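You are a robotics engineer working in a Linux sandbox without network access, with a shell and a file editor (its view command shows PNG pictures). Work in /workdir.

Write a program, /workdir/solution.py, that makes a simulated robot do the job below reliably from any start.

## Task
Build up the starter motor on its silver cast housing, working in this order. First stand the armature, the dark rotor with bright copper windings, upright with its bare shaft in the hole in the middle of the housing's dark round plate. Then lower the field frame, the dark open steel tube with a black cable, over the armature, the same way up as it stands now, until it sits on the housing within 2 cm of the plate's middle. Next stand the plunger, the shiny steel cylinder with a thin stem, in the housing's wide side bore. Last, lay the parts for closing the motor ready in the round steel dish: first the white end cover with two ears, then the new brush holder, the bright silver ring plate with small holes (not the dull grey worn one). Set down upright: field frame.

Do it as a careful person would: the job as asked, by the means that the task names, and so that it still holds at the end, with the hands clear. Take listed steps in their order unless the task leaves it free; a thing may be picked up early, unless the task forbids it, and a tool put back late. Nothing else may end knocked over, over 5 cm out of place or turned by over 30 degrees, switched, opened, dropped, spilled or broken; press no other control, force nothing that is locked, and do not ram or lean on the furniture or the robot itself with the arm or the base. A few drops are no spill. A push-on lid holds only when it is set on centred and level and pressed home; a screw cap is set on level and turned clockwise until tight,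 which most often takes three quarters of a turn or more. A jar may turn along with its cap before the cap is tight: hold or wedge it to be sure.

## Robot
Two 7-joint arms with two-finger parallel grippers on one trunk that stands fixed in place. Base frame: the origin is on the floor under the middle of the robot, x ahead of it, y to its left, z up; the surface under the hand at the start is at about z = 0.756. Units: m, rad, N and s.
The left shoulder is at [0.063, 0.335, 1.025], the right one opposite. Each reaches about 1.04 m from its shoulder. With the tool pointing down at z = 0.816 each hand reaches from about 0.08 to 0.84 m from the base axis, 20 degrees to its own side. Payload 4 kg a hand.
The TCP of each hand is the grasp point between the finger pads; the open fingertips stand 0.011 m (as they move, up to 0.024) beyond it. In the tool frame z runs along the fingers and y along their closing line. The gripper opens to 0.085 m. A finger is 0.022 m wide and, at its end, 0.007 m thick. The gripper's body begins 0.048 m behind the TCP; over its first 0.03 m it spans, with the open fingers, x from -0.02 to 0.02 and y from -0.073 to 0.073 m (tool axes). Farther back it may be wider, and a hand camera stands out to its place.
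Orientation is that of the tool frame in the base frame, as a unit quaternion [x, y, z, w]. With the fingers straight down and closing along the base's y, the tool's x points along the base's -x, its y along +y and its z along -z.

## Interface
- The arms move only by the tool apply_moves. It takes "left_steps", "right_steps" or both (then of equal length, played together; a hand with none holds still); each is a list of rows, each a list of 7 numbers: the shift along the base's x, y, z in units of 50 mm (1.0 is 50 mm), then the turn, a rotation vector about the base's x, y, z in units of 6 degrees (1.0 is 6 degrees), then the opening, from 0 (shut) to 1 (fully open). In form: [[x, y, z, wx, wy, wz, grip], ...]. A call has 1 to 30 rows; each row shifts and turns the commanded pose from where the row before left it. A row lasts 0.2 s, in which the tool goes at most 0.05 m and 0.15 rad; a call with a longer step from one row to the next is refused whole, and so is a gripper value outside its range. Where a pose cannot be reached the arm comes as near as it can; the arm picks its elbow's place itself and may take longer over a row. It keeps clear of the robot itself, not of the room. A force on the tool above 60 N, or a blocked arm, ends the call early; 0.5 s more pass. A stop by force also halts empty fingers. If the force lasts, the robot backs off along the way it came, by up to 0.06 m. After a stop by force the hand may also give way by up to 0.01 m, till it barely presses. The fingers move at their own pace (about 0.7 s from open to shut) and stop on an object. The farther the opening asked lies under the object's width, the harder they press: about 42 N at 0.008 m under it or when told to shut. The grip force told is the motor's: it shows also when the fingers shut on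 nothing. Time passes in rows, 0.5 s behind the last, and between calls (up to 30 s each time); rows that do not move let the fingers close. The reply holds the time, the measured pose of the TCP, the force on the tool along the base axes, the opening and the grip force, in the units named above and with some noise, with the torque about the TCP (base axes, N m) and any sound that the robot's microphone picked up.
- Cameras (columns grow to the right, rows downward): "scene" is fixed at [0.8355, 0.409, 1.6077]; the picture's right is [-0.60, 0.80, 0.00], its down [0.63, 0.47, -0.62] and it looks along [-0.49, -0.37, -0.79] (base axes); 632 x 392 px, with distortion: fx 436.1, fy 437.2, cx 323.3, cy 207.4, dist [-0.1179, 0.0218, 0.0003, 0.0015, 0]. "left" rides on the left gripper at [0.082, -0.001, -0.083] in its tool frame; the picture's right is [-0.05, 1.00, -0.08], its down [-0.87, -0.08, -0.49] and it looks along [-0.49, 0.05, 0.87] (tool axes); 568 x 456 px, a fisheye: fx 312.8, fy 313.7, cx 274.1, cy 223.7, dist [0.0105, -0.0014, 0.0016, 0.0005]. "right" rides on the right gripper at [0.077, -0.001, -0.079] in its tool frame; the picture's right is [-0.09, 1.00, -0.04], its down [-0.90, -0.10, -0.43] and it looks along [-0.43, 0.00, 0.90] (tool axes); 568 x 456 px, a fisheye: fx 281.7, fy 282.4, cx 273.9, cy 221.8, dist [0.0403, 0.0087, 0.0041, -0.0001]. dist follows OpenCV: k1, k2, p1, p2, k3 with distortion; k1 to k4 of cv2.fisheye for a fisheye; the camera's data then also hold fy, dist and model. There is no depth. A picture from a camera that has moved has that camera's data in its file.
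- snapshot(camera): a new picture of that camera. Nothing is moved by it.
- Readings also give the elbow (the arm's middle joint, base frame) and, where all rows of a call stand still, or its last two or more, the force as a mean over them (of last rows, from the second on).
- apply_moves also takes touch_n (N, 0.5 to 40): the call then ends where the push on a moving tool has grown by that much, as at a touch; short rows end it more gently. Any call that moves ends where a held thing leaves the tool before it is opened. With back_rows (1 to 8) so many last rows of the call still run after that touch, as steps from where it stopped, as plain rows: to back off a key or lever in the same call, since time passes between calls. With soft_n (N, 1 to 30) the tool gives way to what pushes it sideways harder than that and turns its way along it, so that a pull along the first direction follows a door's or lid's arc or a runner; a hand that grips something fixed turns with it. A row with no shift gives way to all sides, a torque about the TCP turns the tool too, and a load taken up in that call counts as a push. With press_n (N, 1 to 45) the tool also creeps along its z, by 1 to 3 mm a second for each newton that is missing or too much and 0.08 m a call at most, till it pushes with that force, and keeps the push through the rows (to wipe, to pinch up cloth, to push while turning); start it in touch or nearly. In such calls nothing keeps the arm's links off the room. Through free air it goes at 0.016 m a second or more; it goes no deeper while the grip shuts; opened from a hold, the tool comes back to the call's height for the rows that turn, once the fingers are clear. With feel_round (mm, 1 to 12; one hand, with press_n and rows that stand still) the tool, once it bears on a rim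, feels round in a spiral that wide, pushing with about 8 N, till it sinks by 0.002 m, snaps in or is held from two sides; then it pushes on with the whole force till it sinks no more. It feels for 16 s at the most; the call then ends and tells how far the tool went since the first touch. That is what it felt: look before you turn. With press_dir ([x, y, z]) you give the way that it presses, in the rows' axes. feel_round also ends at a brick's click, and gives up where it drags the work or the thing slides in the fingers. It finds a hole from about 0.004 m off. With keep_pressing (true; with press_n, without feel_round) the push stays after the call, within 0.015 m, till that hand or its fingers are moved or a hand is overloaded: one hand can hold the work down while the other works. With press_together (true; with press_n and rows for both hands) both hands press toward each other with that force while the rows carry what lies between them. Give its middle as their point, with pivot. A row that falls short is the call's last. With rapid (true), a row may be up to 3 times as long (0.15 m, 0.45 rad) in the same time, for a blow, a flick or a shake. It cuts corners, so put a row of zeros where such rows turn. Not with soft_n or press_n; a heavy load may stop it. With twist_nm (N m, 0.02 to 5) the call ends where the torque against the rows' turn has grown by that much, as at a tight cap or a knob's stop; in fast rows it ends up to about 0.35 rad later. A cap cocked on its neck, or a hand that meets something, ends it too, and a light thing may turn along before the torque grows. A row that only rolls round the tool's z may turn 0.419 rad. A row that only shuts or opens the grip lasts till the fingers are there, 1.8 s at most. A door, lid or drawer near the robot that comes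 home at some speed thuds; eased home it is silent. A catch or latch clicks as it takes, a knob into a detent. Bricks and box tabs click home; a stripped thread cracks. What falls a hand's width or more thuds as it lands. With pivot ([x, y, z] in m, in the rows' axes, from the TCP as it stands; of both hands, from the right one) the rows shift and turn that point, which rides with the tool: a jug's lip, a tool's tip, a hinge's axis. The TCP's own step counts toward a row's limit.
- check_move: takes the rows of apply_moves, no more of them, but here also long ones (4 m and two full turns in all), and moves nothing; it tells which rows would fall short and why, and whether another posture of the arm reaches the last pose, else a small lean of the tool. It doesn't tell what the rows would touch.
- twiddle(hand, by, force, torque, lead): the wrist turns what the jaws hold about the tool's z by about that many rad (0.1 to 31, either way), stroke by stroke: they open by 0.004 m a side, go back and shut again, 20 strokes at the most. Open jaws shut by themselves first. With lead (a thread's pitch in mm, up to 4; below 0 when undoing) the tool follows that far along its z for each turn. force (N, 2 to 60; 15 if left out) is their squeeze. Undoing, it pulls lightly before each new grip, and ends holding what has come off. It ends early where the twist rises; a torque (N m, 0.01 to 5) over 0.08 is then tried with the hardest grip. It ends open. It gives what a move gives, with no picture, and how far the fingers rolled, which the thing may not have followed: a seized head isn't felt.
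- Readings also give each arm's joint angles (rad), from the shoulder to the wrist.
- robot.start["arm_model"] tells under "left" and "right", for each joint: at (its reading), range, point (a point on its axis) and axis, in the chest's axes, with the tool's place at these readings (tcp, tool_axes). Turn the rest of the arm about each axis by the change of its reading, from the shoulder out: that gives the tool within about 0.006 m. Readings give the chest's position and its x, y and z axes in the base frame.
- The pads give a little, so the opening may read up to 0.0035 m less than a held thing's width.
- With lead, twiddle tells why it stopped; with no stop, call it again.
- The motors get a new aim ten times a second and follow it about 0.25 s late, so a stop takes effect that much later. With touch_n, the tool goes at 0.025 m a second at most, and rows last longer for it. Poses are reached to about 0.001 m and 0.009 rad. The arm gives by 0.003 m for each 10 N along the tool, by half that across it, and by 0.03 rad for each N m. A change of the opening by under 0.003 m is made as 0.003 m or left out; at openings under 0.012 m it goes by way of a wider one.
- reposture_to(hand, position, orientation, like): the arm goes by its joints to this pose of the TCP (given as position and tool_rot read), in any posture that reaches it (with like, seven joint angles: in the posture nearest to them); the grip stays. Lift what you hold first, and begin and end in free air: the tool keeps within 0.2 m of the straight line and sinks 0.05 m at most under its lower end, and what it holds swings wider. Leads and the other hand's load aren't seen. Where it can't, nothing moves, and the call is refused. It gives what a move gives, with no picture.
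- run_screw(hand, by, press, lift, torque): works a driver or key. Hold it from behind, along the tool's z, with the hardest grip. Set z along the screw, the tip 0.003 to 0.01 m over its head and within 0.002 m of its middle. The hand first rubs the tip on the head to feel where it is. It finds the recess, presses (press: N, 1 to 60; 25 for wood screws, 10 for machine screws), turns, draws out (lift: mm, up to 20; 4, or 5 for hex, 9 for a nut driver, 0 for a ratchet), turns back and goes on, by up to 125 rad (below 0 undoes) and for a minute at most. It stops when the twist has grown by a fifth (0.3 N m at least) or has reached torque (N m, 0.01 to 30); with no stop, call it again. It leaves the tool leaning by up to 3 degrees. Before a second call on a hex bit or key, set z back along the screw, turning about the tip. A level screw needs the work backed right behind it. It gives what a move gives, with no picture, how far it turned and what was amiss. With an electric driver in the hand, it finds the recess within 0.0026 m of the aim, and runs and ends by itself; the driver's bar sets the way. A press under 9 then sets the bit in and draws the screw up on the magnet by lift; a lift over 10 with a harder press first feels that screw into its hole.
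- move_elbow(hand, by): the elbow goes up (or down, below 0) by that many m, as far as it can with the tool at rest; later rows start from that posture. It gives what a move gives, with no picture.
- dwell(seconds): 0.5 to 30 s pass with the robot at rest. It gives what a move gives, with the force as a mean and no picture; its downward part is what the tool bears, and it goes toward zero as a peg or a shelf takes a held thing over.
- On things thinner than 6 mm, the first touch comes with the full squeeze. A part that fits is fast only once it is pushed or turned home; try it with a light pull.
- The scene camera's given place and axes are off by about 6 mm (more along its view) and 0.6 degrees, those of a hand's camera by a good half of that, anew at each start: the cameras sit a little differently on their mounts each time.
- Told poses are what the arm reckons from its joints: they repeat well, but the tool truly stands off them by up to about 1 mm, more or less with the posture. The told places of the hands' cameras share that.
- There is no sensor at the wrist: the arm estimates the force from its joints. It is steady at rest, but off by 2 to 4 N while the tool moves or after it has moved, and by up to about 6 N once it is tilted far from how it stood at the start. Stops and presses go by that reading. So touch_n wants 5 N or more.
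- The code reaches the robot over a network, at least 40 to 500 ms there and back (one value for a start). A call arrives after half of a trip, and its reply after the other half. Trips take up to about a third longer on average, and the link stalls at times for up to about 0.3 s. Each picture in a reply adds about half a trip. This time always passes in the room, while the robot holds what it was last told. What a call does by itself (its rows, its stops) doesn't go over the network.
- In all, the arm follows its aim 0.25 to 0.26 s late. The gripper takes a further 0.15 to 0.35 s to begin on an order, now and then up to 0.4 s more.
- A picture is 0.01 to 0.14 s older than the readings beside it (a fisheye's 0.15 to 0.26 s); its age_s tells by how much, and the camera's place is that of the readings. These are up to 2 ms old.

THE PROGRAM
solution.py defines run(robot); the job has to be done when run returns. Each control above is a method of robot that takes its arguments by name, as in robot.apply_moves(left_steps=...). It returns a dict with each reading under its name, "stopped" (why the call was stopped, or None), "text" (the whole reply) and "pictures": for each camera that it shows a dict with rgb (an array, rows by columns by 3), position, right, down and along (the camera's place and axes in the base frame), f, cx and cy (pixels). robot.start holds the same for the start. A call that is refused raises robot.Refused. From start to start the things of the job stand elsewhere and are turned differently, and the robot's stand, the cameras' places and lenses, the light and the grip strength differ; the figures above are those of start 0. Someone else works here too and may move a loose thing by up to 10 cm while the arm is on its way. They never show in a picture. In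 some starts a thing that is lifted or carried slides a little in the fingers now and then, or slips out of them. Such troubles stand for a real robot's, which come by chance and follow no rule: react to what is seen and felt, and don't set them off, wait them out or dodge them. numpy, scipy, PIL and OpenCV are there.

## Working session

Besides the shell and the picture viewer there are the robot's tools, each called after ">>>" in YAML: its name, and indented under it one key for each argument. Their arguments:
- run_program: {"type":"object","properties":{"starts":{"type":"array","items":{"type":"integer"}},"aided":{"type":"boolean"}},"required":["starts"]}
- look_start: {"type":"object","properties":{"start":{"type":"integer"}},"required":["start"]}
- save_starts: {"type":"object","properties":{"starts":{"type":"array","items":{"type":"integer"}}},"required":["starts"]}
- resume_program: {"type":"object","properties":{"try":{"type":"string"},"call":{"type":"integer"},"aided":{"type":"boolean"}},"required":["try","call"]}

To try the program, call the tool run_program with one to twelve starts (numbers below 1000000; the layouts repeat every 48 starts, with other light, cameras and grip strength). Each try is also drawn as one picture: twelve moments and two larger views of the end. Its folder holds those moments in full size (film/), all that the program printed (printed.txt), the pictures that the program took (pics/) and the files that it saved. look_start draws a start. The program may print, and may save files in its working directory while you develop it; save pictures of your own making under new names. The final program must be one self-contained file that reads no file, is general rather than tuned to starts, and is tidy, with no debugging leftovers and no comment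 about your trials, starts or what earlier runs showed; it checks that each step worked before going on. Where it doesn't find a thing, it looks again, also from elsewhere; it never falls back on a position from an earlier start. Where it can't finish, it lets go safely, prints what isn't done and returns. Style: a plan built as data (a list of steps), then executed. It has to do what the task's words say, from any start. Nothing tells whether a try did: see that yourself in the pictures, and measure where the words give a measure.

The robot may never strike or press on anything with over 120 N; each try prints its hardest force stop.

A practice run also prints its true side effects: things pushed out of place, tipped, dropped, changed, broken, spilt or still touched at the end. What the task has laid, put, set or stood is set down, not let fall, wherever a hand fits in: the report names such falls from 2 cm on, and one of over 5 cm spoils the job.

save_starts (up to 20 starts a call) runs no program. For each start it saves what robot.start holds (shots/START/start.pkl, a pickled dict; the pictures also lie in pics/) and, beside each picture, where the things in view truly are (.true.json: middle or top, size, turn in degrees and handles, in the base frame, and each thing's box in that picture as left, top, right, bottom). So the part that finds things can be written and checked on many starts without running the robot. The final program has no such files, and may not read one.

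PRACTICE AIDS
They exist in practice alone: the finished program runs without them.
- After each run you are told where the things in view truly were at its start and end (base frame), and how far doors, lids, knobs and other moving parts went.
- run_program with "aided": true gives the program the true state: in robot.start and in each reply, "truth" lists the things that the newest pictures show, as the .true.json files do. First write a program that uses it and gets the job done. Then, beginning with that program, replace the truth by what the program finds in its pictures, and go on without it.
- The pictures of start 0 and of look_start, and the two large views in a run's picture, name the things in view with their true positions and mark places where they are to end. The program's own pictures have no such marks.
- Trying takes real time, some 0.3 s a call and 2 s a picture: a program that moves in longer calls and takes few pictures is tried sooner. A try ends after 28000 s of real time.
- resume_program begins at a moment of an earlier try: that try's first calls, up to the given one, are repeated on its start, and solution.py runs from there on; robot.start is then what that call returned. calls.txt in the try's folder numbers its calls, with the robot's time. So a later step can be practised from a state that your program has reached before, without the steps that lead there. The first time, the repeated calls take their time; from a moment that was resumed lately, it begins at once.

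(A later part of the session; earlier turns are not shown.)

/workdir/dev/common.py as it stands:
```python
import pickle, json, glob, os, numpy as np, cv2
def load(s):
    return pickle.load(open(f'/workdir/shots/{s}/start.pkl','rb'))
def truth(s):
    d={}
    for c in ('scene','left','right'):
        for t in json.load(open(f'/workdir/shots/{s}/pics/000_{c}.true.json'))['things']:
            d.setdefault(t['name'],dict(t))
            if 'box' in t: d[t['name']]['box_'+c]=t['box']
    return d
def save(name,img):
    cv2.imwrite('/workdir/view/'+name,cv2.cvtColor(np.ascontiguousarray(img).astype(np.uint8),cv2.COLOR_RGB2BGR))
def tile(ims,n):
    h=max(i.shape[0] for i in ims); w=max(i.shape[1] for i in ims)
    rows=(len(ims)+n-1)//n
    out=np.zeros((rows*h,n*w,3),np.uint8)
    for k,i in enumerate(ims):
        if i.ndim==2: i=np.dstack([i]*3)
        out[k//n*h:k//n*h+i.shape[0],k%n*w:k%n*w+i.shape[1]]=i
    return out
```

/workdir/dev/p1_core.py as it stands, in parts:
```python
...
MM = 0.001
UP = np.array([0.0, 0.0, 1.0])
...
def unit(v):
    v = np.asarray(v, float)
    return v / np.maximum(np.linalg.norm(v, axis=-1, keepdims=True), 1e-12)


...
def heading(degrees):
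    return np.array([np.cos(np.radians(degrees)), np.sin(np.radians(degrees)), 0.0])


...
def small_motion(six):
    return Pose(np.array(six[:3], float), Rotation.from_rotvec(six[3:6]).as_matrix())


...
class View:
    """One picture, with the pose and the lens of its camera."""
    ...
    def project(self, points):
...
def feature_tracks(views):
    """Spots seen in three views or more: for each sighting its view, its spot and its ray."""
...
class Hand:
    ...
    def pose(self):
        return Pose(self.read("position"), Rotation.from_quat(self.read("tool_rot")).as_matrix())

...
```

View /workdir/view/a.png

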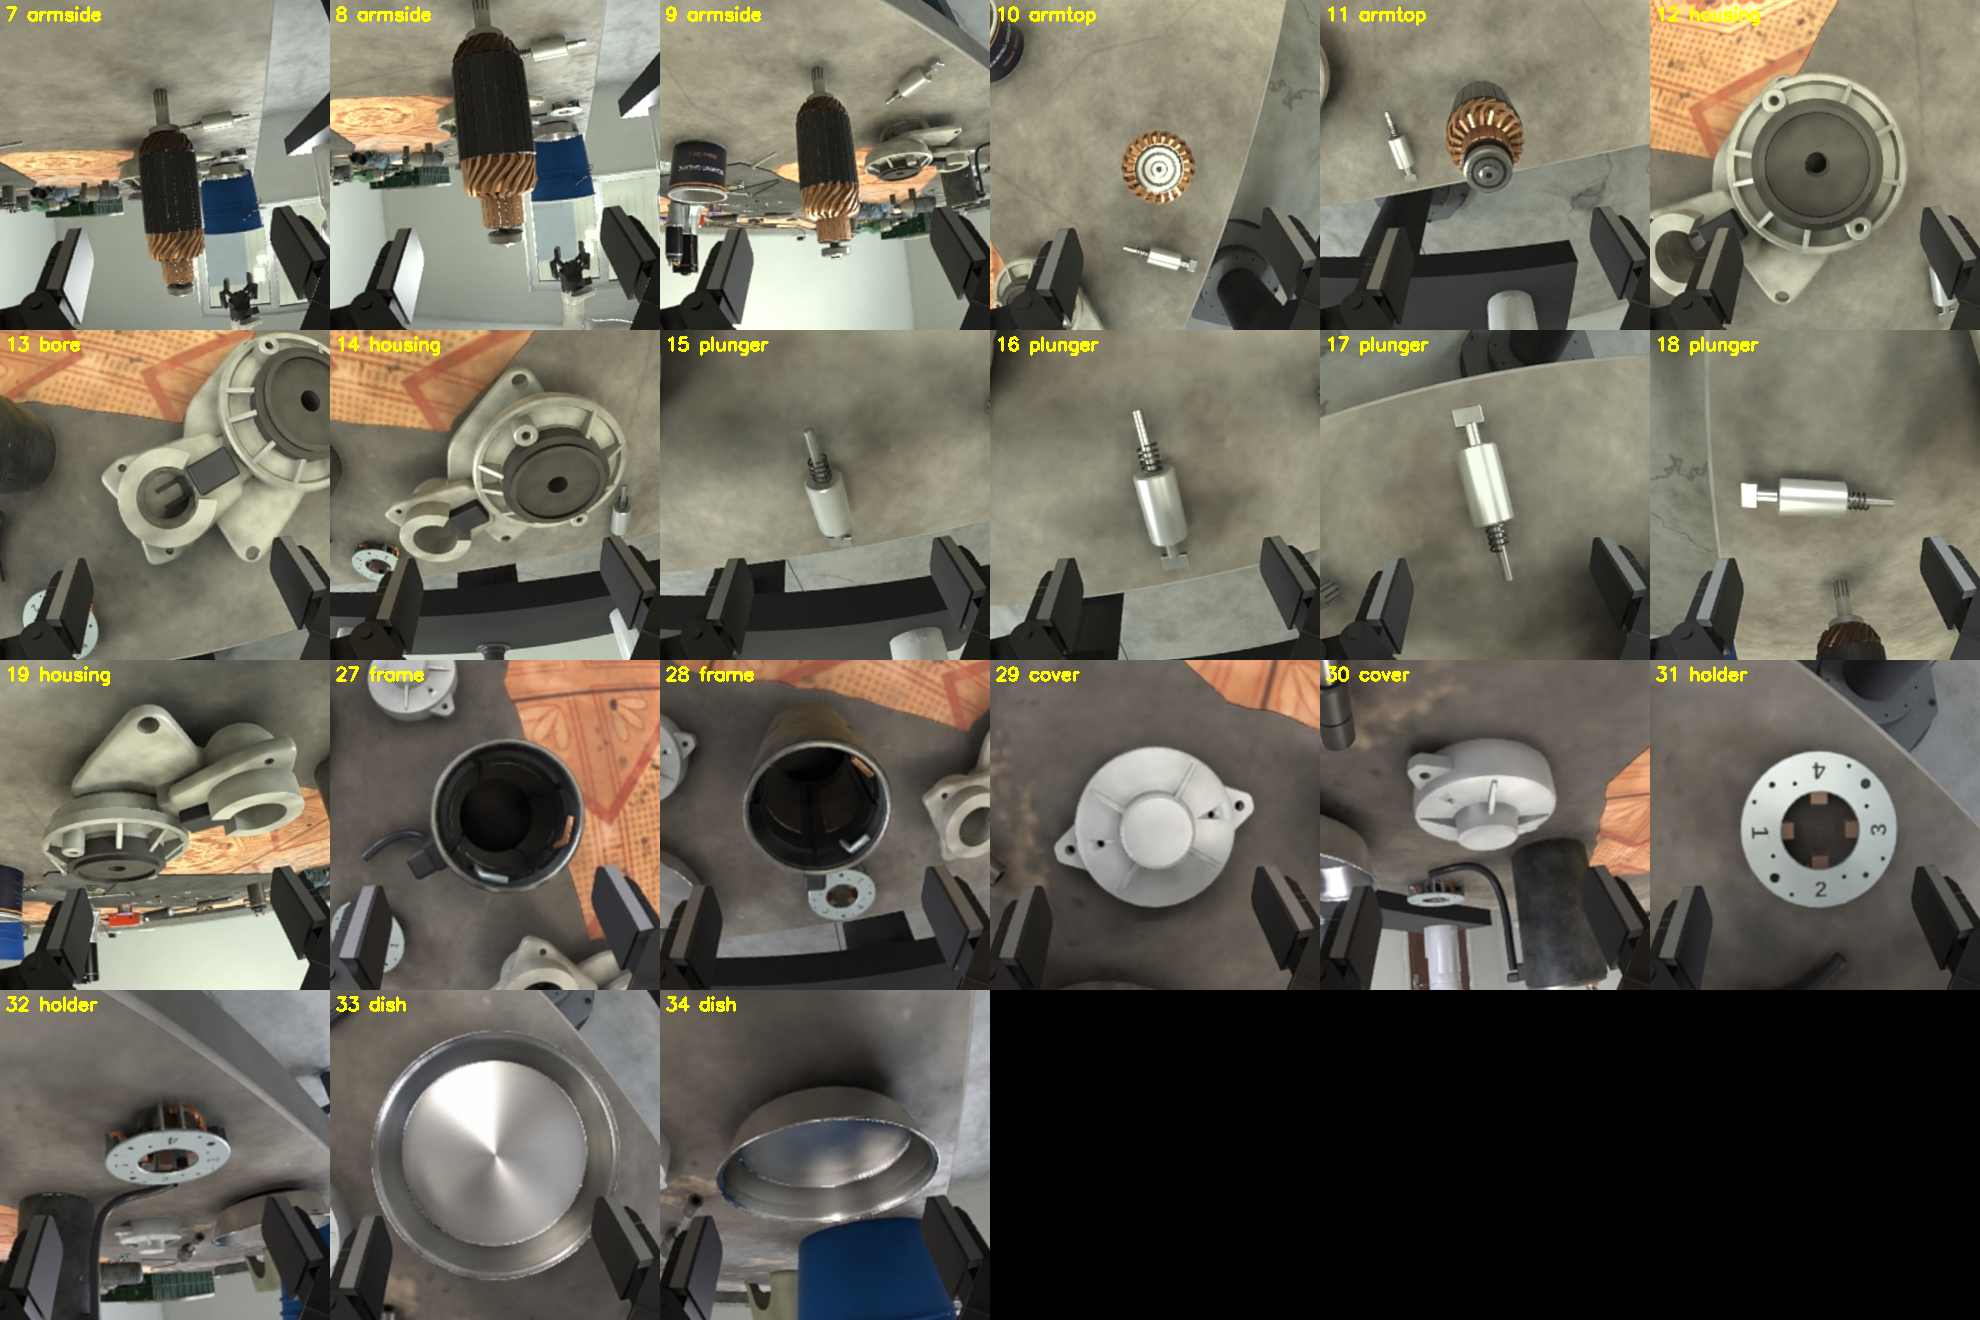

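```bash
cd /workdir/dev; cat > t2.py <<'EOF'
from common import *
from p1_core import *
import time
np.set_printoptions(precision=2,suppress=True,linewidth=200)
def adjust(views,group,own=(.0004,.001)):
    view, spot, ray = feature_tracks(views)
    n=len(views)
    same=np.equal.outer(group,group)
    cov=np.kron(same,np.diag([.003**2]*3+[.006**2]*3))+np.kron(np.eye(n),np.diag([own[0]**2]*3+[own[1]**2]*3))
    prior=np.linalg.inv(cov)
    d=np.zeros((n,6)); m=spot.max()+1; w=np.ones(len(spot))
    for limit in (8,4,2,1,1,.6,.6,.6,.6,.6):
        poses=[v.told@small_motion(x) for v,x in zip(views,d)]
        eye=np.array([p.at for p in poses])[view]; ax=np.array([p.axes for p in poses])[view]
        sight=np.einsum('nij,nj->ni',ax,ray)
        across=(np.eye(3)-sight[:,:,None]*sight[:,None,:])*w[:,None,None]
        L=np.tile(1e-12*np.eye(3),(m,1,1));R=np.zeros((m,3,1))
        np.add.at(L,spot,across);np.add.at(R,spot,across@eye[:,:,None])
        pts=np.linalg.solve(L,R)[:,:,0]
        loc=np.einsum('nji,nj->ni',ax,pts[spot]-eye); dist=np.linalg.norm(loc,axis=1); u=loc/dist[:,None]
        miss=(u-ray)*300; e=np.linalg.norm(miss,axis=1)
        wt=1/(1+(e/limit)**2)**2/.4**2; w=wt/dist**2
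        P=(np.eye(3)-u[:,:,None]*u[:,None,:])/dist[:,None,None]*300
        Jp=P@ax.transpose(0,2,1); Jc=np.concatenate([-P,-300*np.cross(u[:,None,:],np.eye(3))],2)
        U=np.zeros((n,6,6));g=np.zeros((n,6));V=np.tile(1e-3*np.eye(3),(m,1,1));h=np.zeros((m,3));W=np.zeros((m,n,6,3))
        np.add.at(U,view,np.einsum('n,nki,nkj->nij',wt,Jc,Jc));np.add.at(g,view,np.einsum('n,nki,nk->ni',wt,Jc,miss))
        np.add.at(V,spot,np.einsum('n,nki,nkj->nij',wt,Jp,Jp));np.add.at(h,spot,np.einsum('n,nki,nk->ni',wt,Jp,miss))
        W[spot,view]=np.einsum('n,nki,nkj->nij',wt,Jc,Jp);W=W.reshape(m,6*n,3);Y=W@np.linalg.inv(V)
        from scipy.linalg import block_diag
        A=block_diag(*U)-np.tensordot(Y,W,([0,2],[0,2]))+prior
        b=g.ravel()-np.einsum('mij,mj->i',Y,h)+prior@d.ravel()
        d-=np.linalg.solve(A,b).reshape(n,6)
    good=np.bincount(spot,e>1,m)==0
    print('median miss',np.median(e),'n',np.bincount(view[e<1]))
    return d,pts[good]
if __name__=='__main__':
    S=pickle.load(open('../runs/006_start0/shots.pkl','rb'))
    V=[View(s[2]) for s in S];grp=np.array([s[1]=='left' for s in S])
    d,pts=adjust(V,grp,(.0007,.002))
    for s,x in zip(S,d): print(s[0],s[1],x[:3]*1000,np.degrees(x[3:]))
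    z=pts[:,2];k=(abs(z-.756)<.01)&(np.hypot(pts[:,0]-.55,pts[:,1])<.35);print(np.percentile(z[k],[10,25,50,75,90])*1000)
    print(np.linalg.lstsq(np.c_[pts[k,:2]-[.55,0],np.ones(k.sum())],z[k])[0]*1000)
    pickle.dump(d,open('d6.pkl','wb'))
EOF
python3 t2.py
```

```text
median miss 0.13519758195953938 n [445 694 728 537 771 428 591  43  38  24 282 216 615 624 449  22  28  61  62  30 510 724 796 658 773 444 603 638 413  80  22  23  13  23  21]
cal right [ -1.22  -2.32 -10.27] [ 0.02 -0.16  0.24]
cal right [ -1.35  -1.58 -10.46] [ 0.09 -0.17  0.27]
cal right [ -1.67  -1.95 -10.37] [ 0.02 -0.09  0.28]
cal right [ -1.34  -2.33 -10.49] [ 0.06 -0.11  0.29]
cal right [ -1.65  -1.67 -10.74] [ 0.11 -0.09  0.27]
cal right [ -1.83  -2.19 -11.02] [ 0.02 -0.03  0.29]
cal right [ -1.7   -1.91 -10.74] [ 0.14 -0.11  0.27]
armside right [ -1.43  -2.07 -10.7 ] [ 0.01 -0.04  0.36]
armside right [ -2.1   -2.37 -10.21] [ 0.04 -0.03  0.32]
armside right [ -1.61  -2.32 -10.56] [ 0.04 -0.04  0.34]
armtop right [ -1.66  -2.01 -10.96] [0.08 0.   0.27]
armtop right [ -2.08  -1.66 -11.39] [ 0.02 -0.03  0.26]
housing right [ -2.11  -2.05 -10.45] [ 0.01 -0.11  0.2 ]
bore right [ -2.05  -2.26 -10.5 ] [ 0.05 -0.08  0.22]
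housing right [ -1.72  -2.42 -10.58] [ 0.08 -0.12  0.23]
plunger right [ -2.08  -2.25 -10.47] [ 0.14 -0.11  0.23]
plunger right [ -2.3   -1.9  -10.99] [ 0.04 -0.08  0.21]
plunger right [ -1.9   -2.7  -10.67] [-0.04 -0.07  0.29]
plunger right [ -2.2   -2.38 -10.59] [ 0.01 -0.09  0.23]
housing right [ -3.27  -1.66 -10.74] [ 0.02 -0.04  0.2 ]
cal left [-1.76 -2.43 -0.29] [-0.2   0.21 -0.07]
cal left [-1.42 -2.53 -0.1 ] [-0.12  0.13 -0.08]
cal left [-1.43 -2.52 -0.12] [-0.1   0.11 -0.1 ]
cal left [-1.74 -2.7  -0.08] [-0.14  0.11 -0.1 ]
cal left [-1.47 -2.42 -0.09] [-0.09  0.15 -0.07]
cal left [-1.52 -2.82 -0.36] [-0.21  0.2  -0.09]
cal left [-1.76 -2.67 -0.07] [-0.14  0.18 -0.03]
frame left [-1.74 -2.78 -0.13] [-0.1   0.16 -0.06]
frame left [-1.95 -2.98 -0.62] [-0.15  0.15 -0.05]
cover left [-1.76 -3.06 -0.39] [-0.12  0.06 -0.09]
cover left [-1.64 -2.43  0.06] [-0.18  0.13 -0.05]
holder left [-1.8  -2.61 -0.13] [-0.15  0.13  0.02]
holder left [-1.91 -3.01 -0.52] [-0.13  0.16 -0.05]
dish left [-1.67 -2.53 -0.13] [-0.18  0.08 -0.  ]
dish left [-1.73 -2.52  0.12] [-0.19  0.16 -0.05]
[756.27 756.57 756.73 756.92 757.24]
[  0.69   0.37 756.65]
```

```bash
cd /workdir/dev; cat > t3.py <<'EOF'
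from common import *
from p1_core import *
S=pickle.load(open('../runs/006_start0/shots.pkl','rb'));d=pickle.load(open('d6.pkl','rb'))
V=[View(s[2],small_motion(x)) for s,x in zip(S,d)]
def rect(v,o,a,b,ur,vr,k=4,gam=.7):
    u=np.arange(ur[0]*k,ur[1]*k)/k;w=np.arange(vr[1]*k,vr[0]*k,-1)/k
    P=np.array(o)+(u[None,:,None]*a+w[:,None,None]*b)*MM
    px=v.project(P).astype(np.float32)
    im=cv2.remap(v.rgb,px[...,0],px[...,1],cv2.INTER_CUBIC);im=(255*(im/255)**gam).astype(np.uint8)
    for x in range(ur[0]//10*10+10,ur[1],10):
        for y in range(vr[0]//10*10+10,vr[1],10):
            cv2.circle(im,((x-ur[0])*k,(vr[1]-y)*k),1,(0,255,255) if x and y else (255,0,0),-1)
        cv2.putText(im,str(x),((x-ur[0])*k-10,12),0,.35,(255,255,0))
    for y in range(vr[0]//10*10+10,vr[1],10): cv2.putText(im,str(y),(0,(vr[1]-y)*k+4),0,.35,(255,255,0))
    return im
def side(v,o,ur,vr,k=4):
    return rect(v,o,unit(np.cross(np.array(o)-v.pose.at,UP)),UP,ur,vr,k)
if __name__=='__main__':
    A=[.485,-.312,.756]
    X=heading(7);Y=heading(-83)
    ims=[side(V[7],A,(-40,40),(-10,220)),side(V[8],A,(-40,40),(-10,220)),rect(V[17],[.431,-.201,.7673],Y,X,(-20,20),(-57,58),8),
     np.vstack([side(V[19],[.553,-.092,.756],(-70,160),(-15,100)),side(V[30],[.563,.299,.756],(-70,160),(-40,75))])]
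    save('a.png',np.hstack(ims))
    B=heading(-84+202.2);C=np.cross(UP,B)
    ims=[rect(V[12],[.553,-.092,.838],B,C,(-75,75),(-75,75)),rect(V[13],[.553,-.092,.83],B,C,(40,190),(-75,75)),rect(V[27],[.5535,.146,.891],heading(-160),heading(-70),(-75,75),(-75,75),gam=.45),
    rect(V[29],[.563,.299,.781],heading(100),heading(190),(-75,75),(-75,75),gam=1.2),rect(V[31],[.388,.121,.775],heading(-43),heading(47),(-75,75),(-75,75)),rect(V[32],[.388,.121,.756],heading(-43),heading(47),(-75,75),(-75,75))]
    save('b.png',tile(ims,3))
EOF
python3 t3.py
```

```text
(no output)
```

View /workdir/view/a.png

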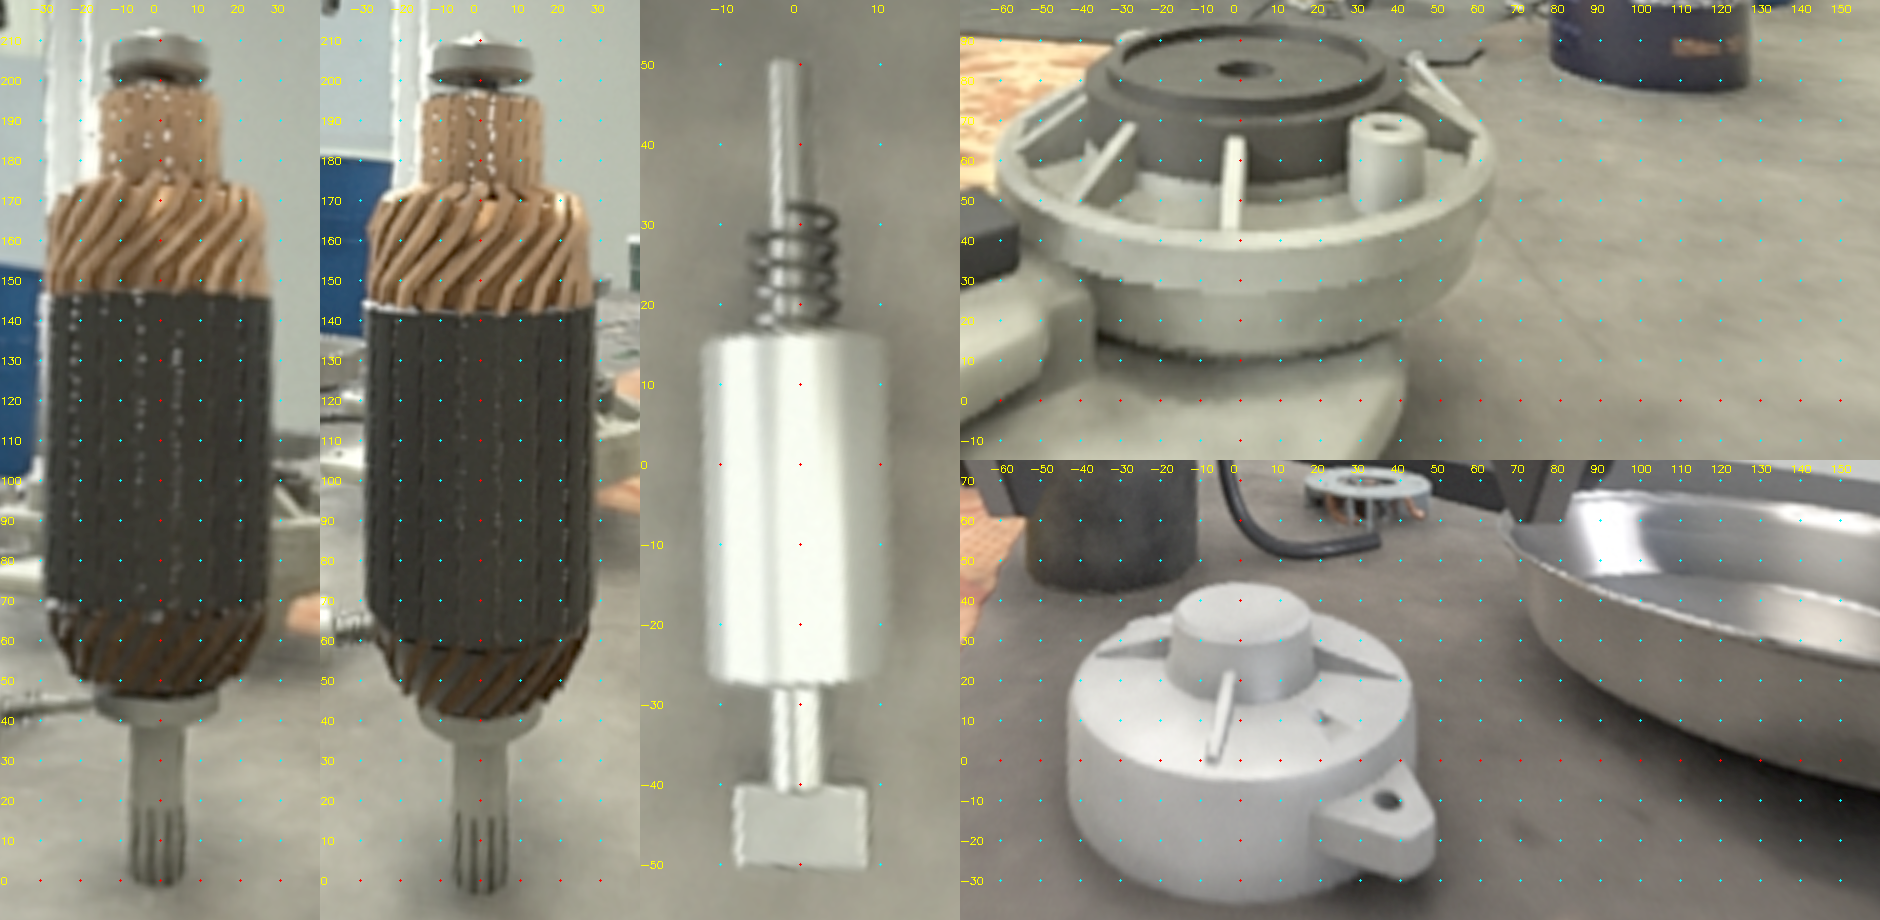

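View /workdir/view/b.png

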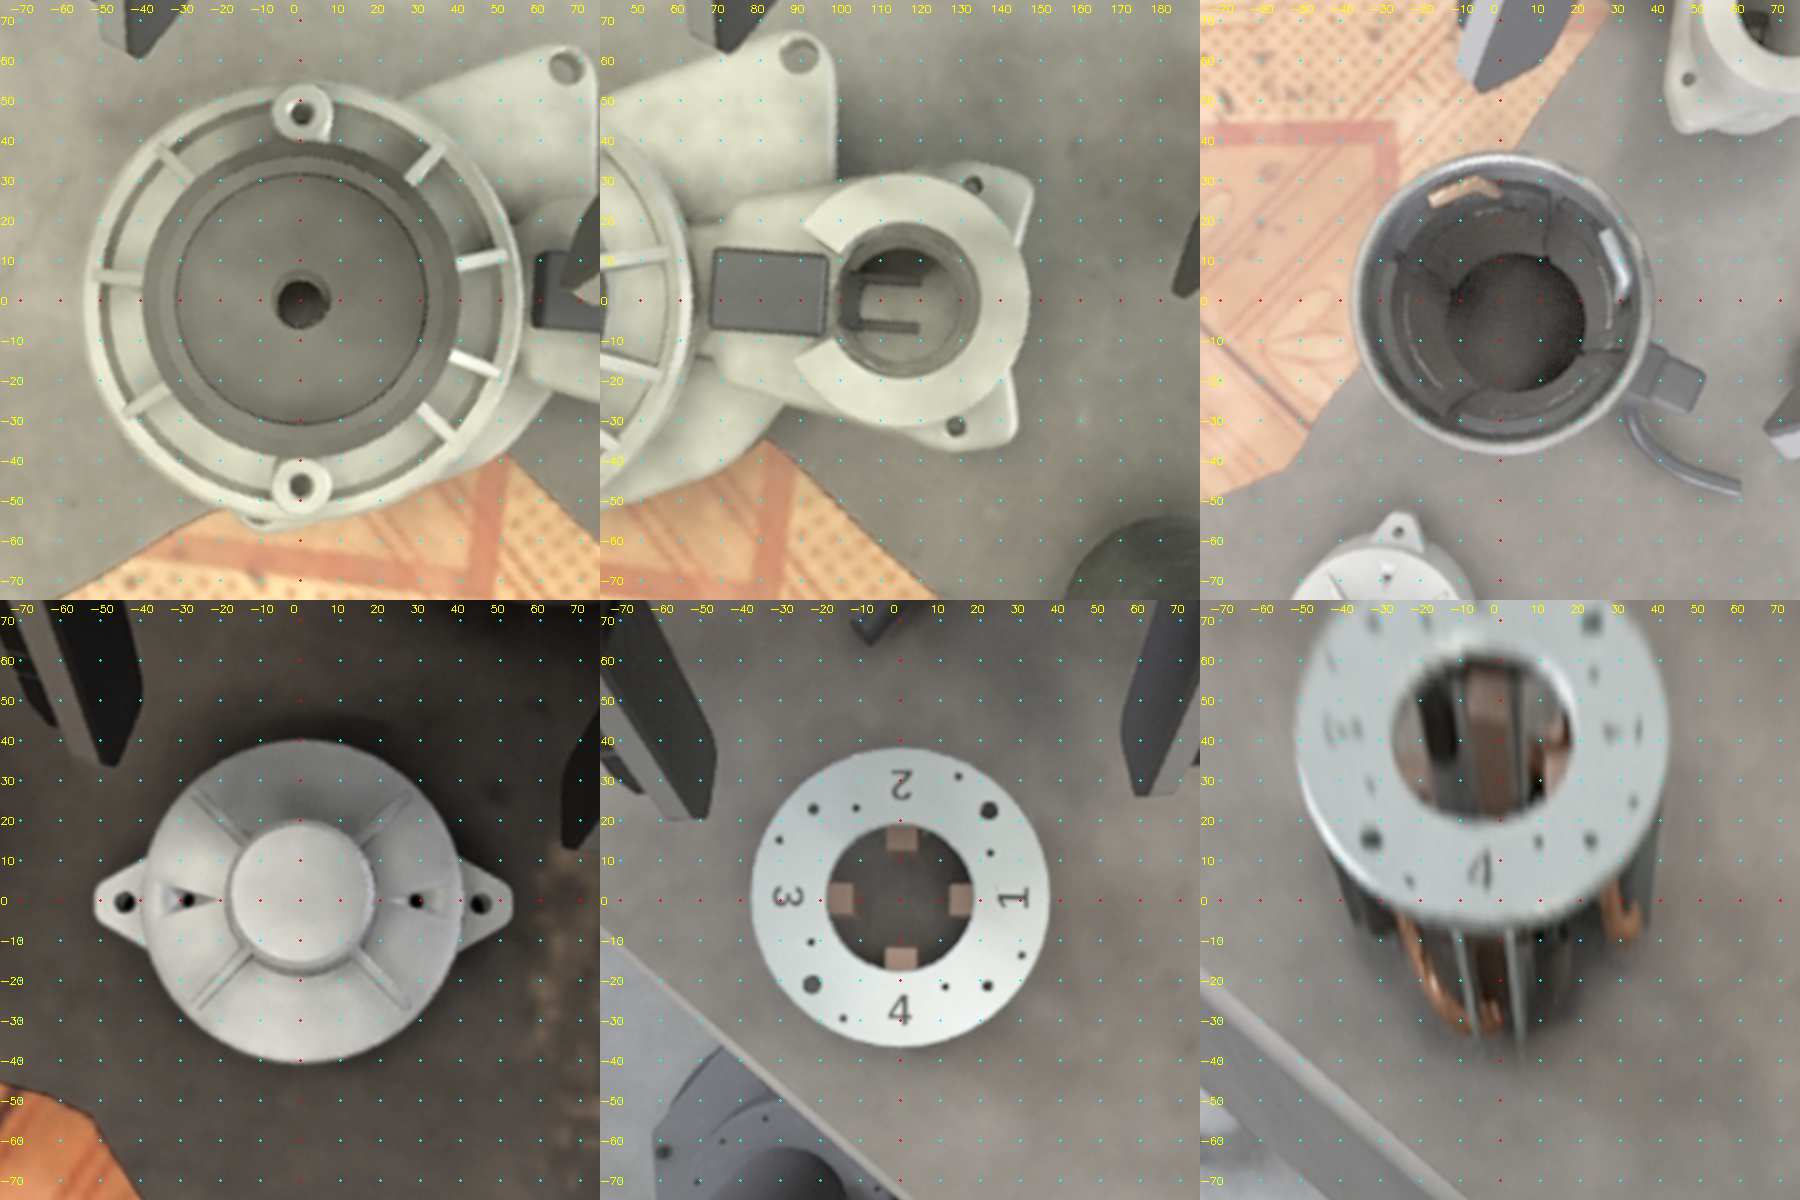

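```bash
cd /workdir/dev; cat > t4.py <<'EOF'
from t3 import *
def rz(views,o,rr,zr,k=4):
    r=np.arange(rr[0],rr[1],.5);z=np.arange(zr[1],zr[0],-.5);a=np.radians(np.arange(0,360,6))
    acc=0
    for v in views:
        P=np.array(o)+MM*np.stack(np.broadcast_arrays(r[None,:,None]*np.cos(a),r[None,:,None]*np.sin(a),z[:,None,None]),-1)
        px=v.project(P).reshape(len(z),-1,2).astype(np.float32)
        g=np.log(v.rgb.mean(2).astype(np.float32)+20)
        s=cv2.remap(g,px[...,0],px[...,1],cv2.INTER_CUBIC).reshape(len(z),len(r),-1)
        dd=np.gradient(s,axis=1);acc=acc+(dd/(abs(dd)+.06)).mean(2)/len(views)
    for sg in (1,-1):
        m=(ndimage.maximum_filter(sg*acc,(15,5))==sg*acc)&(sg*acc>.09)
        print('  lighter','outside' if sg>0 else 'inside',[(float(r[j]),float(z[i]),round(float(abs(acc[i,j])),2)) for i,j in zip(*np.nonzero(m))])
R=[V[i] for i in range(7)];L=[V[i] for i in range(20,27)]
print('plate');rz(R+[V[12],V[13],V[14],V[14],V[19]],[.5532,-.0917,.756],(3,70),(55,95))
print('bore');rz(R+L+[V[13],V[14],V[13],V[14],V[19]],[.498,.0095,.756],(10,45),(55,90))
print('frame');rz(L+[V[27],V[28]]*3,[.5533,.146,.756],(20,45),(90,142))
print('cover');rz(L+[V[29],V[30]]*3,[.563,.299,.756],(10,50),(-3,45))
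print('holder');rz(L+[V[31],V[32]]*3,[.388,.121,.756],(10,50),(-3,25))
print('dish');rz(L+[V[33],V[34]]*3,[.408,.341,.756],(45,85),(-3,50))
print('arm');rz([V[10],V[11]],[.485,-.312,.756],(2,35),(140,215))
import collections
print(collections.Counter(n for s in range(60) for n in truth(s)))
B=heading(-84+202.2);C=np.cross(UP,B)
ims=[rect(V[i],[.498,.0095,.756+z],B,C,(-30,30),(-30,30),5,.5) for z in (.03,.04) for i in (13,1,2,21,22)]
save('a.png',tile(ims,5))
EOF
python3 t4.py
```

```text
plate
  lighter outside [(48.5, 88.5, 0.15), (3.0, 88.0, 0.1), (31.0, 86.5, 0.46), (7.0, 82.5, 0.7), (34.0, 81.5, 0.1), (40.5, 80.5, 0.43), (33.0, 77.0, 0.11), (3.0, 75.0, 0.15), (41.0, 75.0, 0.37), (55.0, 67.5, 0.5), (38.0, 59.0, 0.12)]
  lighter inside [(44.5, 91.5, 0.1), (34.5, 86.0, 0.32), (29.0, 85.0, 0.24), (36.5, 82.0, 0.1), (49.5, 77.0, 0.09), (28.0, 75.0, 0.09), (36.5, 75.0, 0.14), (60.5, 67.0, 0.41), (3.0, 65.5, 0.11), (52.5, 64.5, 0.29)]
bore
  lighter outside [(12.5, 81.0, 0.16), (19.5, 75.0, 0.56), (13.0, 67.5, 0.12), (14.5, 62.5, 0.13)]
  lighter inside [(31.5, 75.0, 0.39), (35.5, 59.0, 0.13)]
frame
  lighter outside [(23.0, 140.0, 0.11), (24.5, 138.0, 0.11), (35.0, 135.0, 0.73), (24.5, 132.5, 0.1), (25.5, 127.0, 0.1), (41.0, 126.0, 0.15), (38.0, 125.5, 0.28), (42.5, 120.5, 0.14), (31.0, 119.0, 0.26), (39.0, 117.5, 0.26), (29.5, 110.0, 0.1), (25.0, 109.5, 0.11), (28.0, 104.0, 0.11), (34.5, 103.0, 0.12), (39.5, 103.0, 0.15), (31.0, 98.5, 0.14), (25.5, 95.5, 0.12)]
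  lighter inside [(38.0, 134.0, 0.34), (35.5, 122.5, 0.13), (31.5, 103.0, 0.14), (33.0, 99.0, 0.14)]
cover
  lighter outside [(21.5, 26.5, 0.12), (19.5, 24.5, 0.13)]
  lighter inside [(15.5, 39.0, 0.29), (17.0, 37.5, 0.3), (17.5, 28.5, 0.13), (41.0, 23.0, 0.52)]
holder
  lighter outside [(18.0, 18.5, 0.71), (43.0, 18.5, 0.1), (12.0, 15.0, 0.24), (13.5, 9.5, 0.14), (23.0, -2.5, 0.1)]
  lighter inside [(24.0, 18.5, 0.1), (37.5, 18.5, 0.63)]
dish
  lighter outside [(67.5, 48.0, 0.11), (73.5, 43.0, 0.14), (70.5, 40.5, 0.3), (79.5, 22.5, 0.1), (77.5, 18.0, 0.11), (82.0, 14.0, 0.1), (79.0, 11.5, 0.11)]
  lighter inside [(73.0, 47.5, 0.11), (70.5, 46.5, 0.1), (75.5, 42.5, 0.25), (73.0, 40.5, 0.17), (55.5, 33.0, 0.09), (59.0, 16.5, 0.12), (64.0, 13.0, 0.35), (60.0, 8.0, 0.13)]
arm
  lighter outside [(13.0, 215.0, 0.12), (20.0, 214.5, 0.24), (4.5, 213.5, 0.19), (2.0, 212.5, 0.32), (10.0, 210.0, 0.47), (4.5, 207.0, 0.23), (17.0, 206.5, 0.12), (15.5, 199.5, 0.2), (2.0, 199.0, 0.16), (14.0, 196.5, 0.2), (4.0, 195.0, 0.25), (22.0, 195.0, 0.26), (3.5, 188.0, 0.31), (24.0, 184.5, 0.25), (10.0, 181.5, 0.19), (24.5, 177.5, 0.22), (15.0, 171.0, 0.21), (26.0, 167.0, 0.31), (4.5, 166.5, 0.4), (32.5, 164.0, 0.09), (16.0, 158.5, 0.17), (27.5, 155.5, 0.23), (11.0, 151.0, 0.18), (16.5, 149.0, 0.14), (29.0, 145.0, 0.35), (10.5, 144.0, 0.17), (4.5, 140.5, 0.22), (17.0, 140.5, 0.14)]
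  lighter inside [(17.5, 214.5, 0.24), (3.0, 213.5, 0.09), (12.0, 213.5, 0.12), (8.0, 210.0, 0.44), (14.0, 209.5, 0.25), (2.5, 206.0, 0.24), (19.0, 203.5, 0.21), (12.5, 200.5, 0.32), (2.0, 195.5, 0.16), (20.0, 195.5, 0.16), (8.0, 195.0, 0.21), (8.0, 189.0, 0.24), (16.0, 189.0, 0.17), (18.0, 187.5, 0.09), (21.0, 186.0, 0.12), (16.0, 184.5, 0.16), (12.0, 182.0, 0.12), (5.0, 179.0, 0.12), (19.0, 177.5, 0.09), (2.5, 176.5, 0.22), (8.0, 172.0, 0.17), (17.0, 172.0, 0.11), (13.0, 170.5, 0.16), (23.5, 167.5, 0.09), (21.0, 166.0, 0.11), (8.0, 164.5, 0.16), (18.0, 162.0, 0.11), (13.5, 159.5, 0.19), (22.0, 157.5, 0.14), (22.0, 153.0, 0.13), (2.0, 151.5, 0.43), (7.0, 151.0, 0.09), (14.5, 150.5, 0.19), (18.0, 150.0, 0.16), (23.5, 145.0, 0.12), (8.5, 143.5, 0.16), (2.0, 141.0, 0.28), (25.5, 140.5, 0.1)]
Counter({'armature': 60, 'field frame': 60, 'field frame seat': 60, 'solenoid plunger': 60, 'end cover': 60, 'screw dish': 60, 'brush holder': 60, 'housing bearing bore': 59, 'field lead': 58, 'drive housing': 57, 'steel parts dish': 53, 'number three carbon brush': 32, 'shift lever': 32, 'number four carbon brush': 31, 'number one carbon brush': 30, 'plunger bore': 26, 'number two carbon brush': 24, 'foil seal': 2, 'six by eighty-five millimetre hex bolt': 2, 'nut driver': 1})
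```

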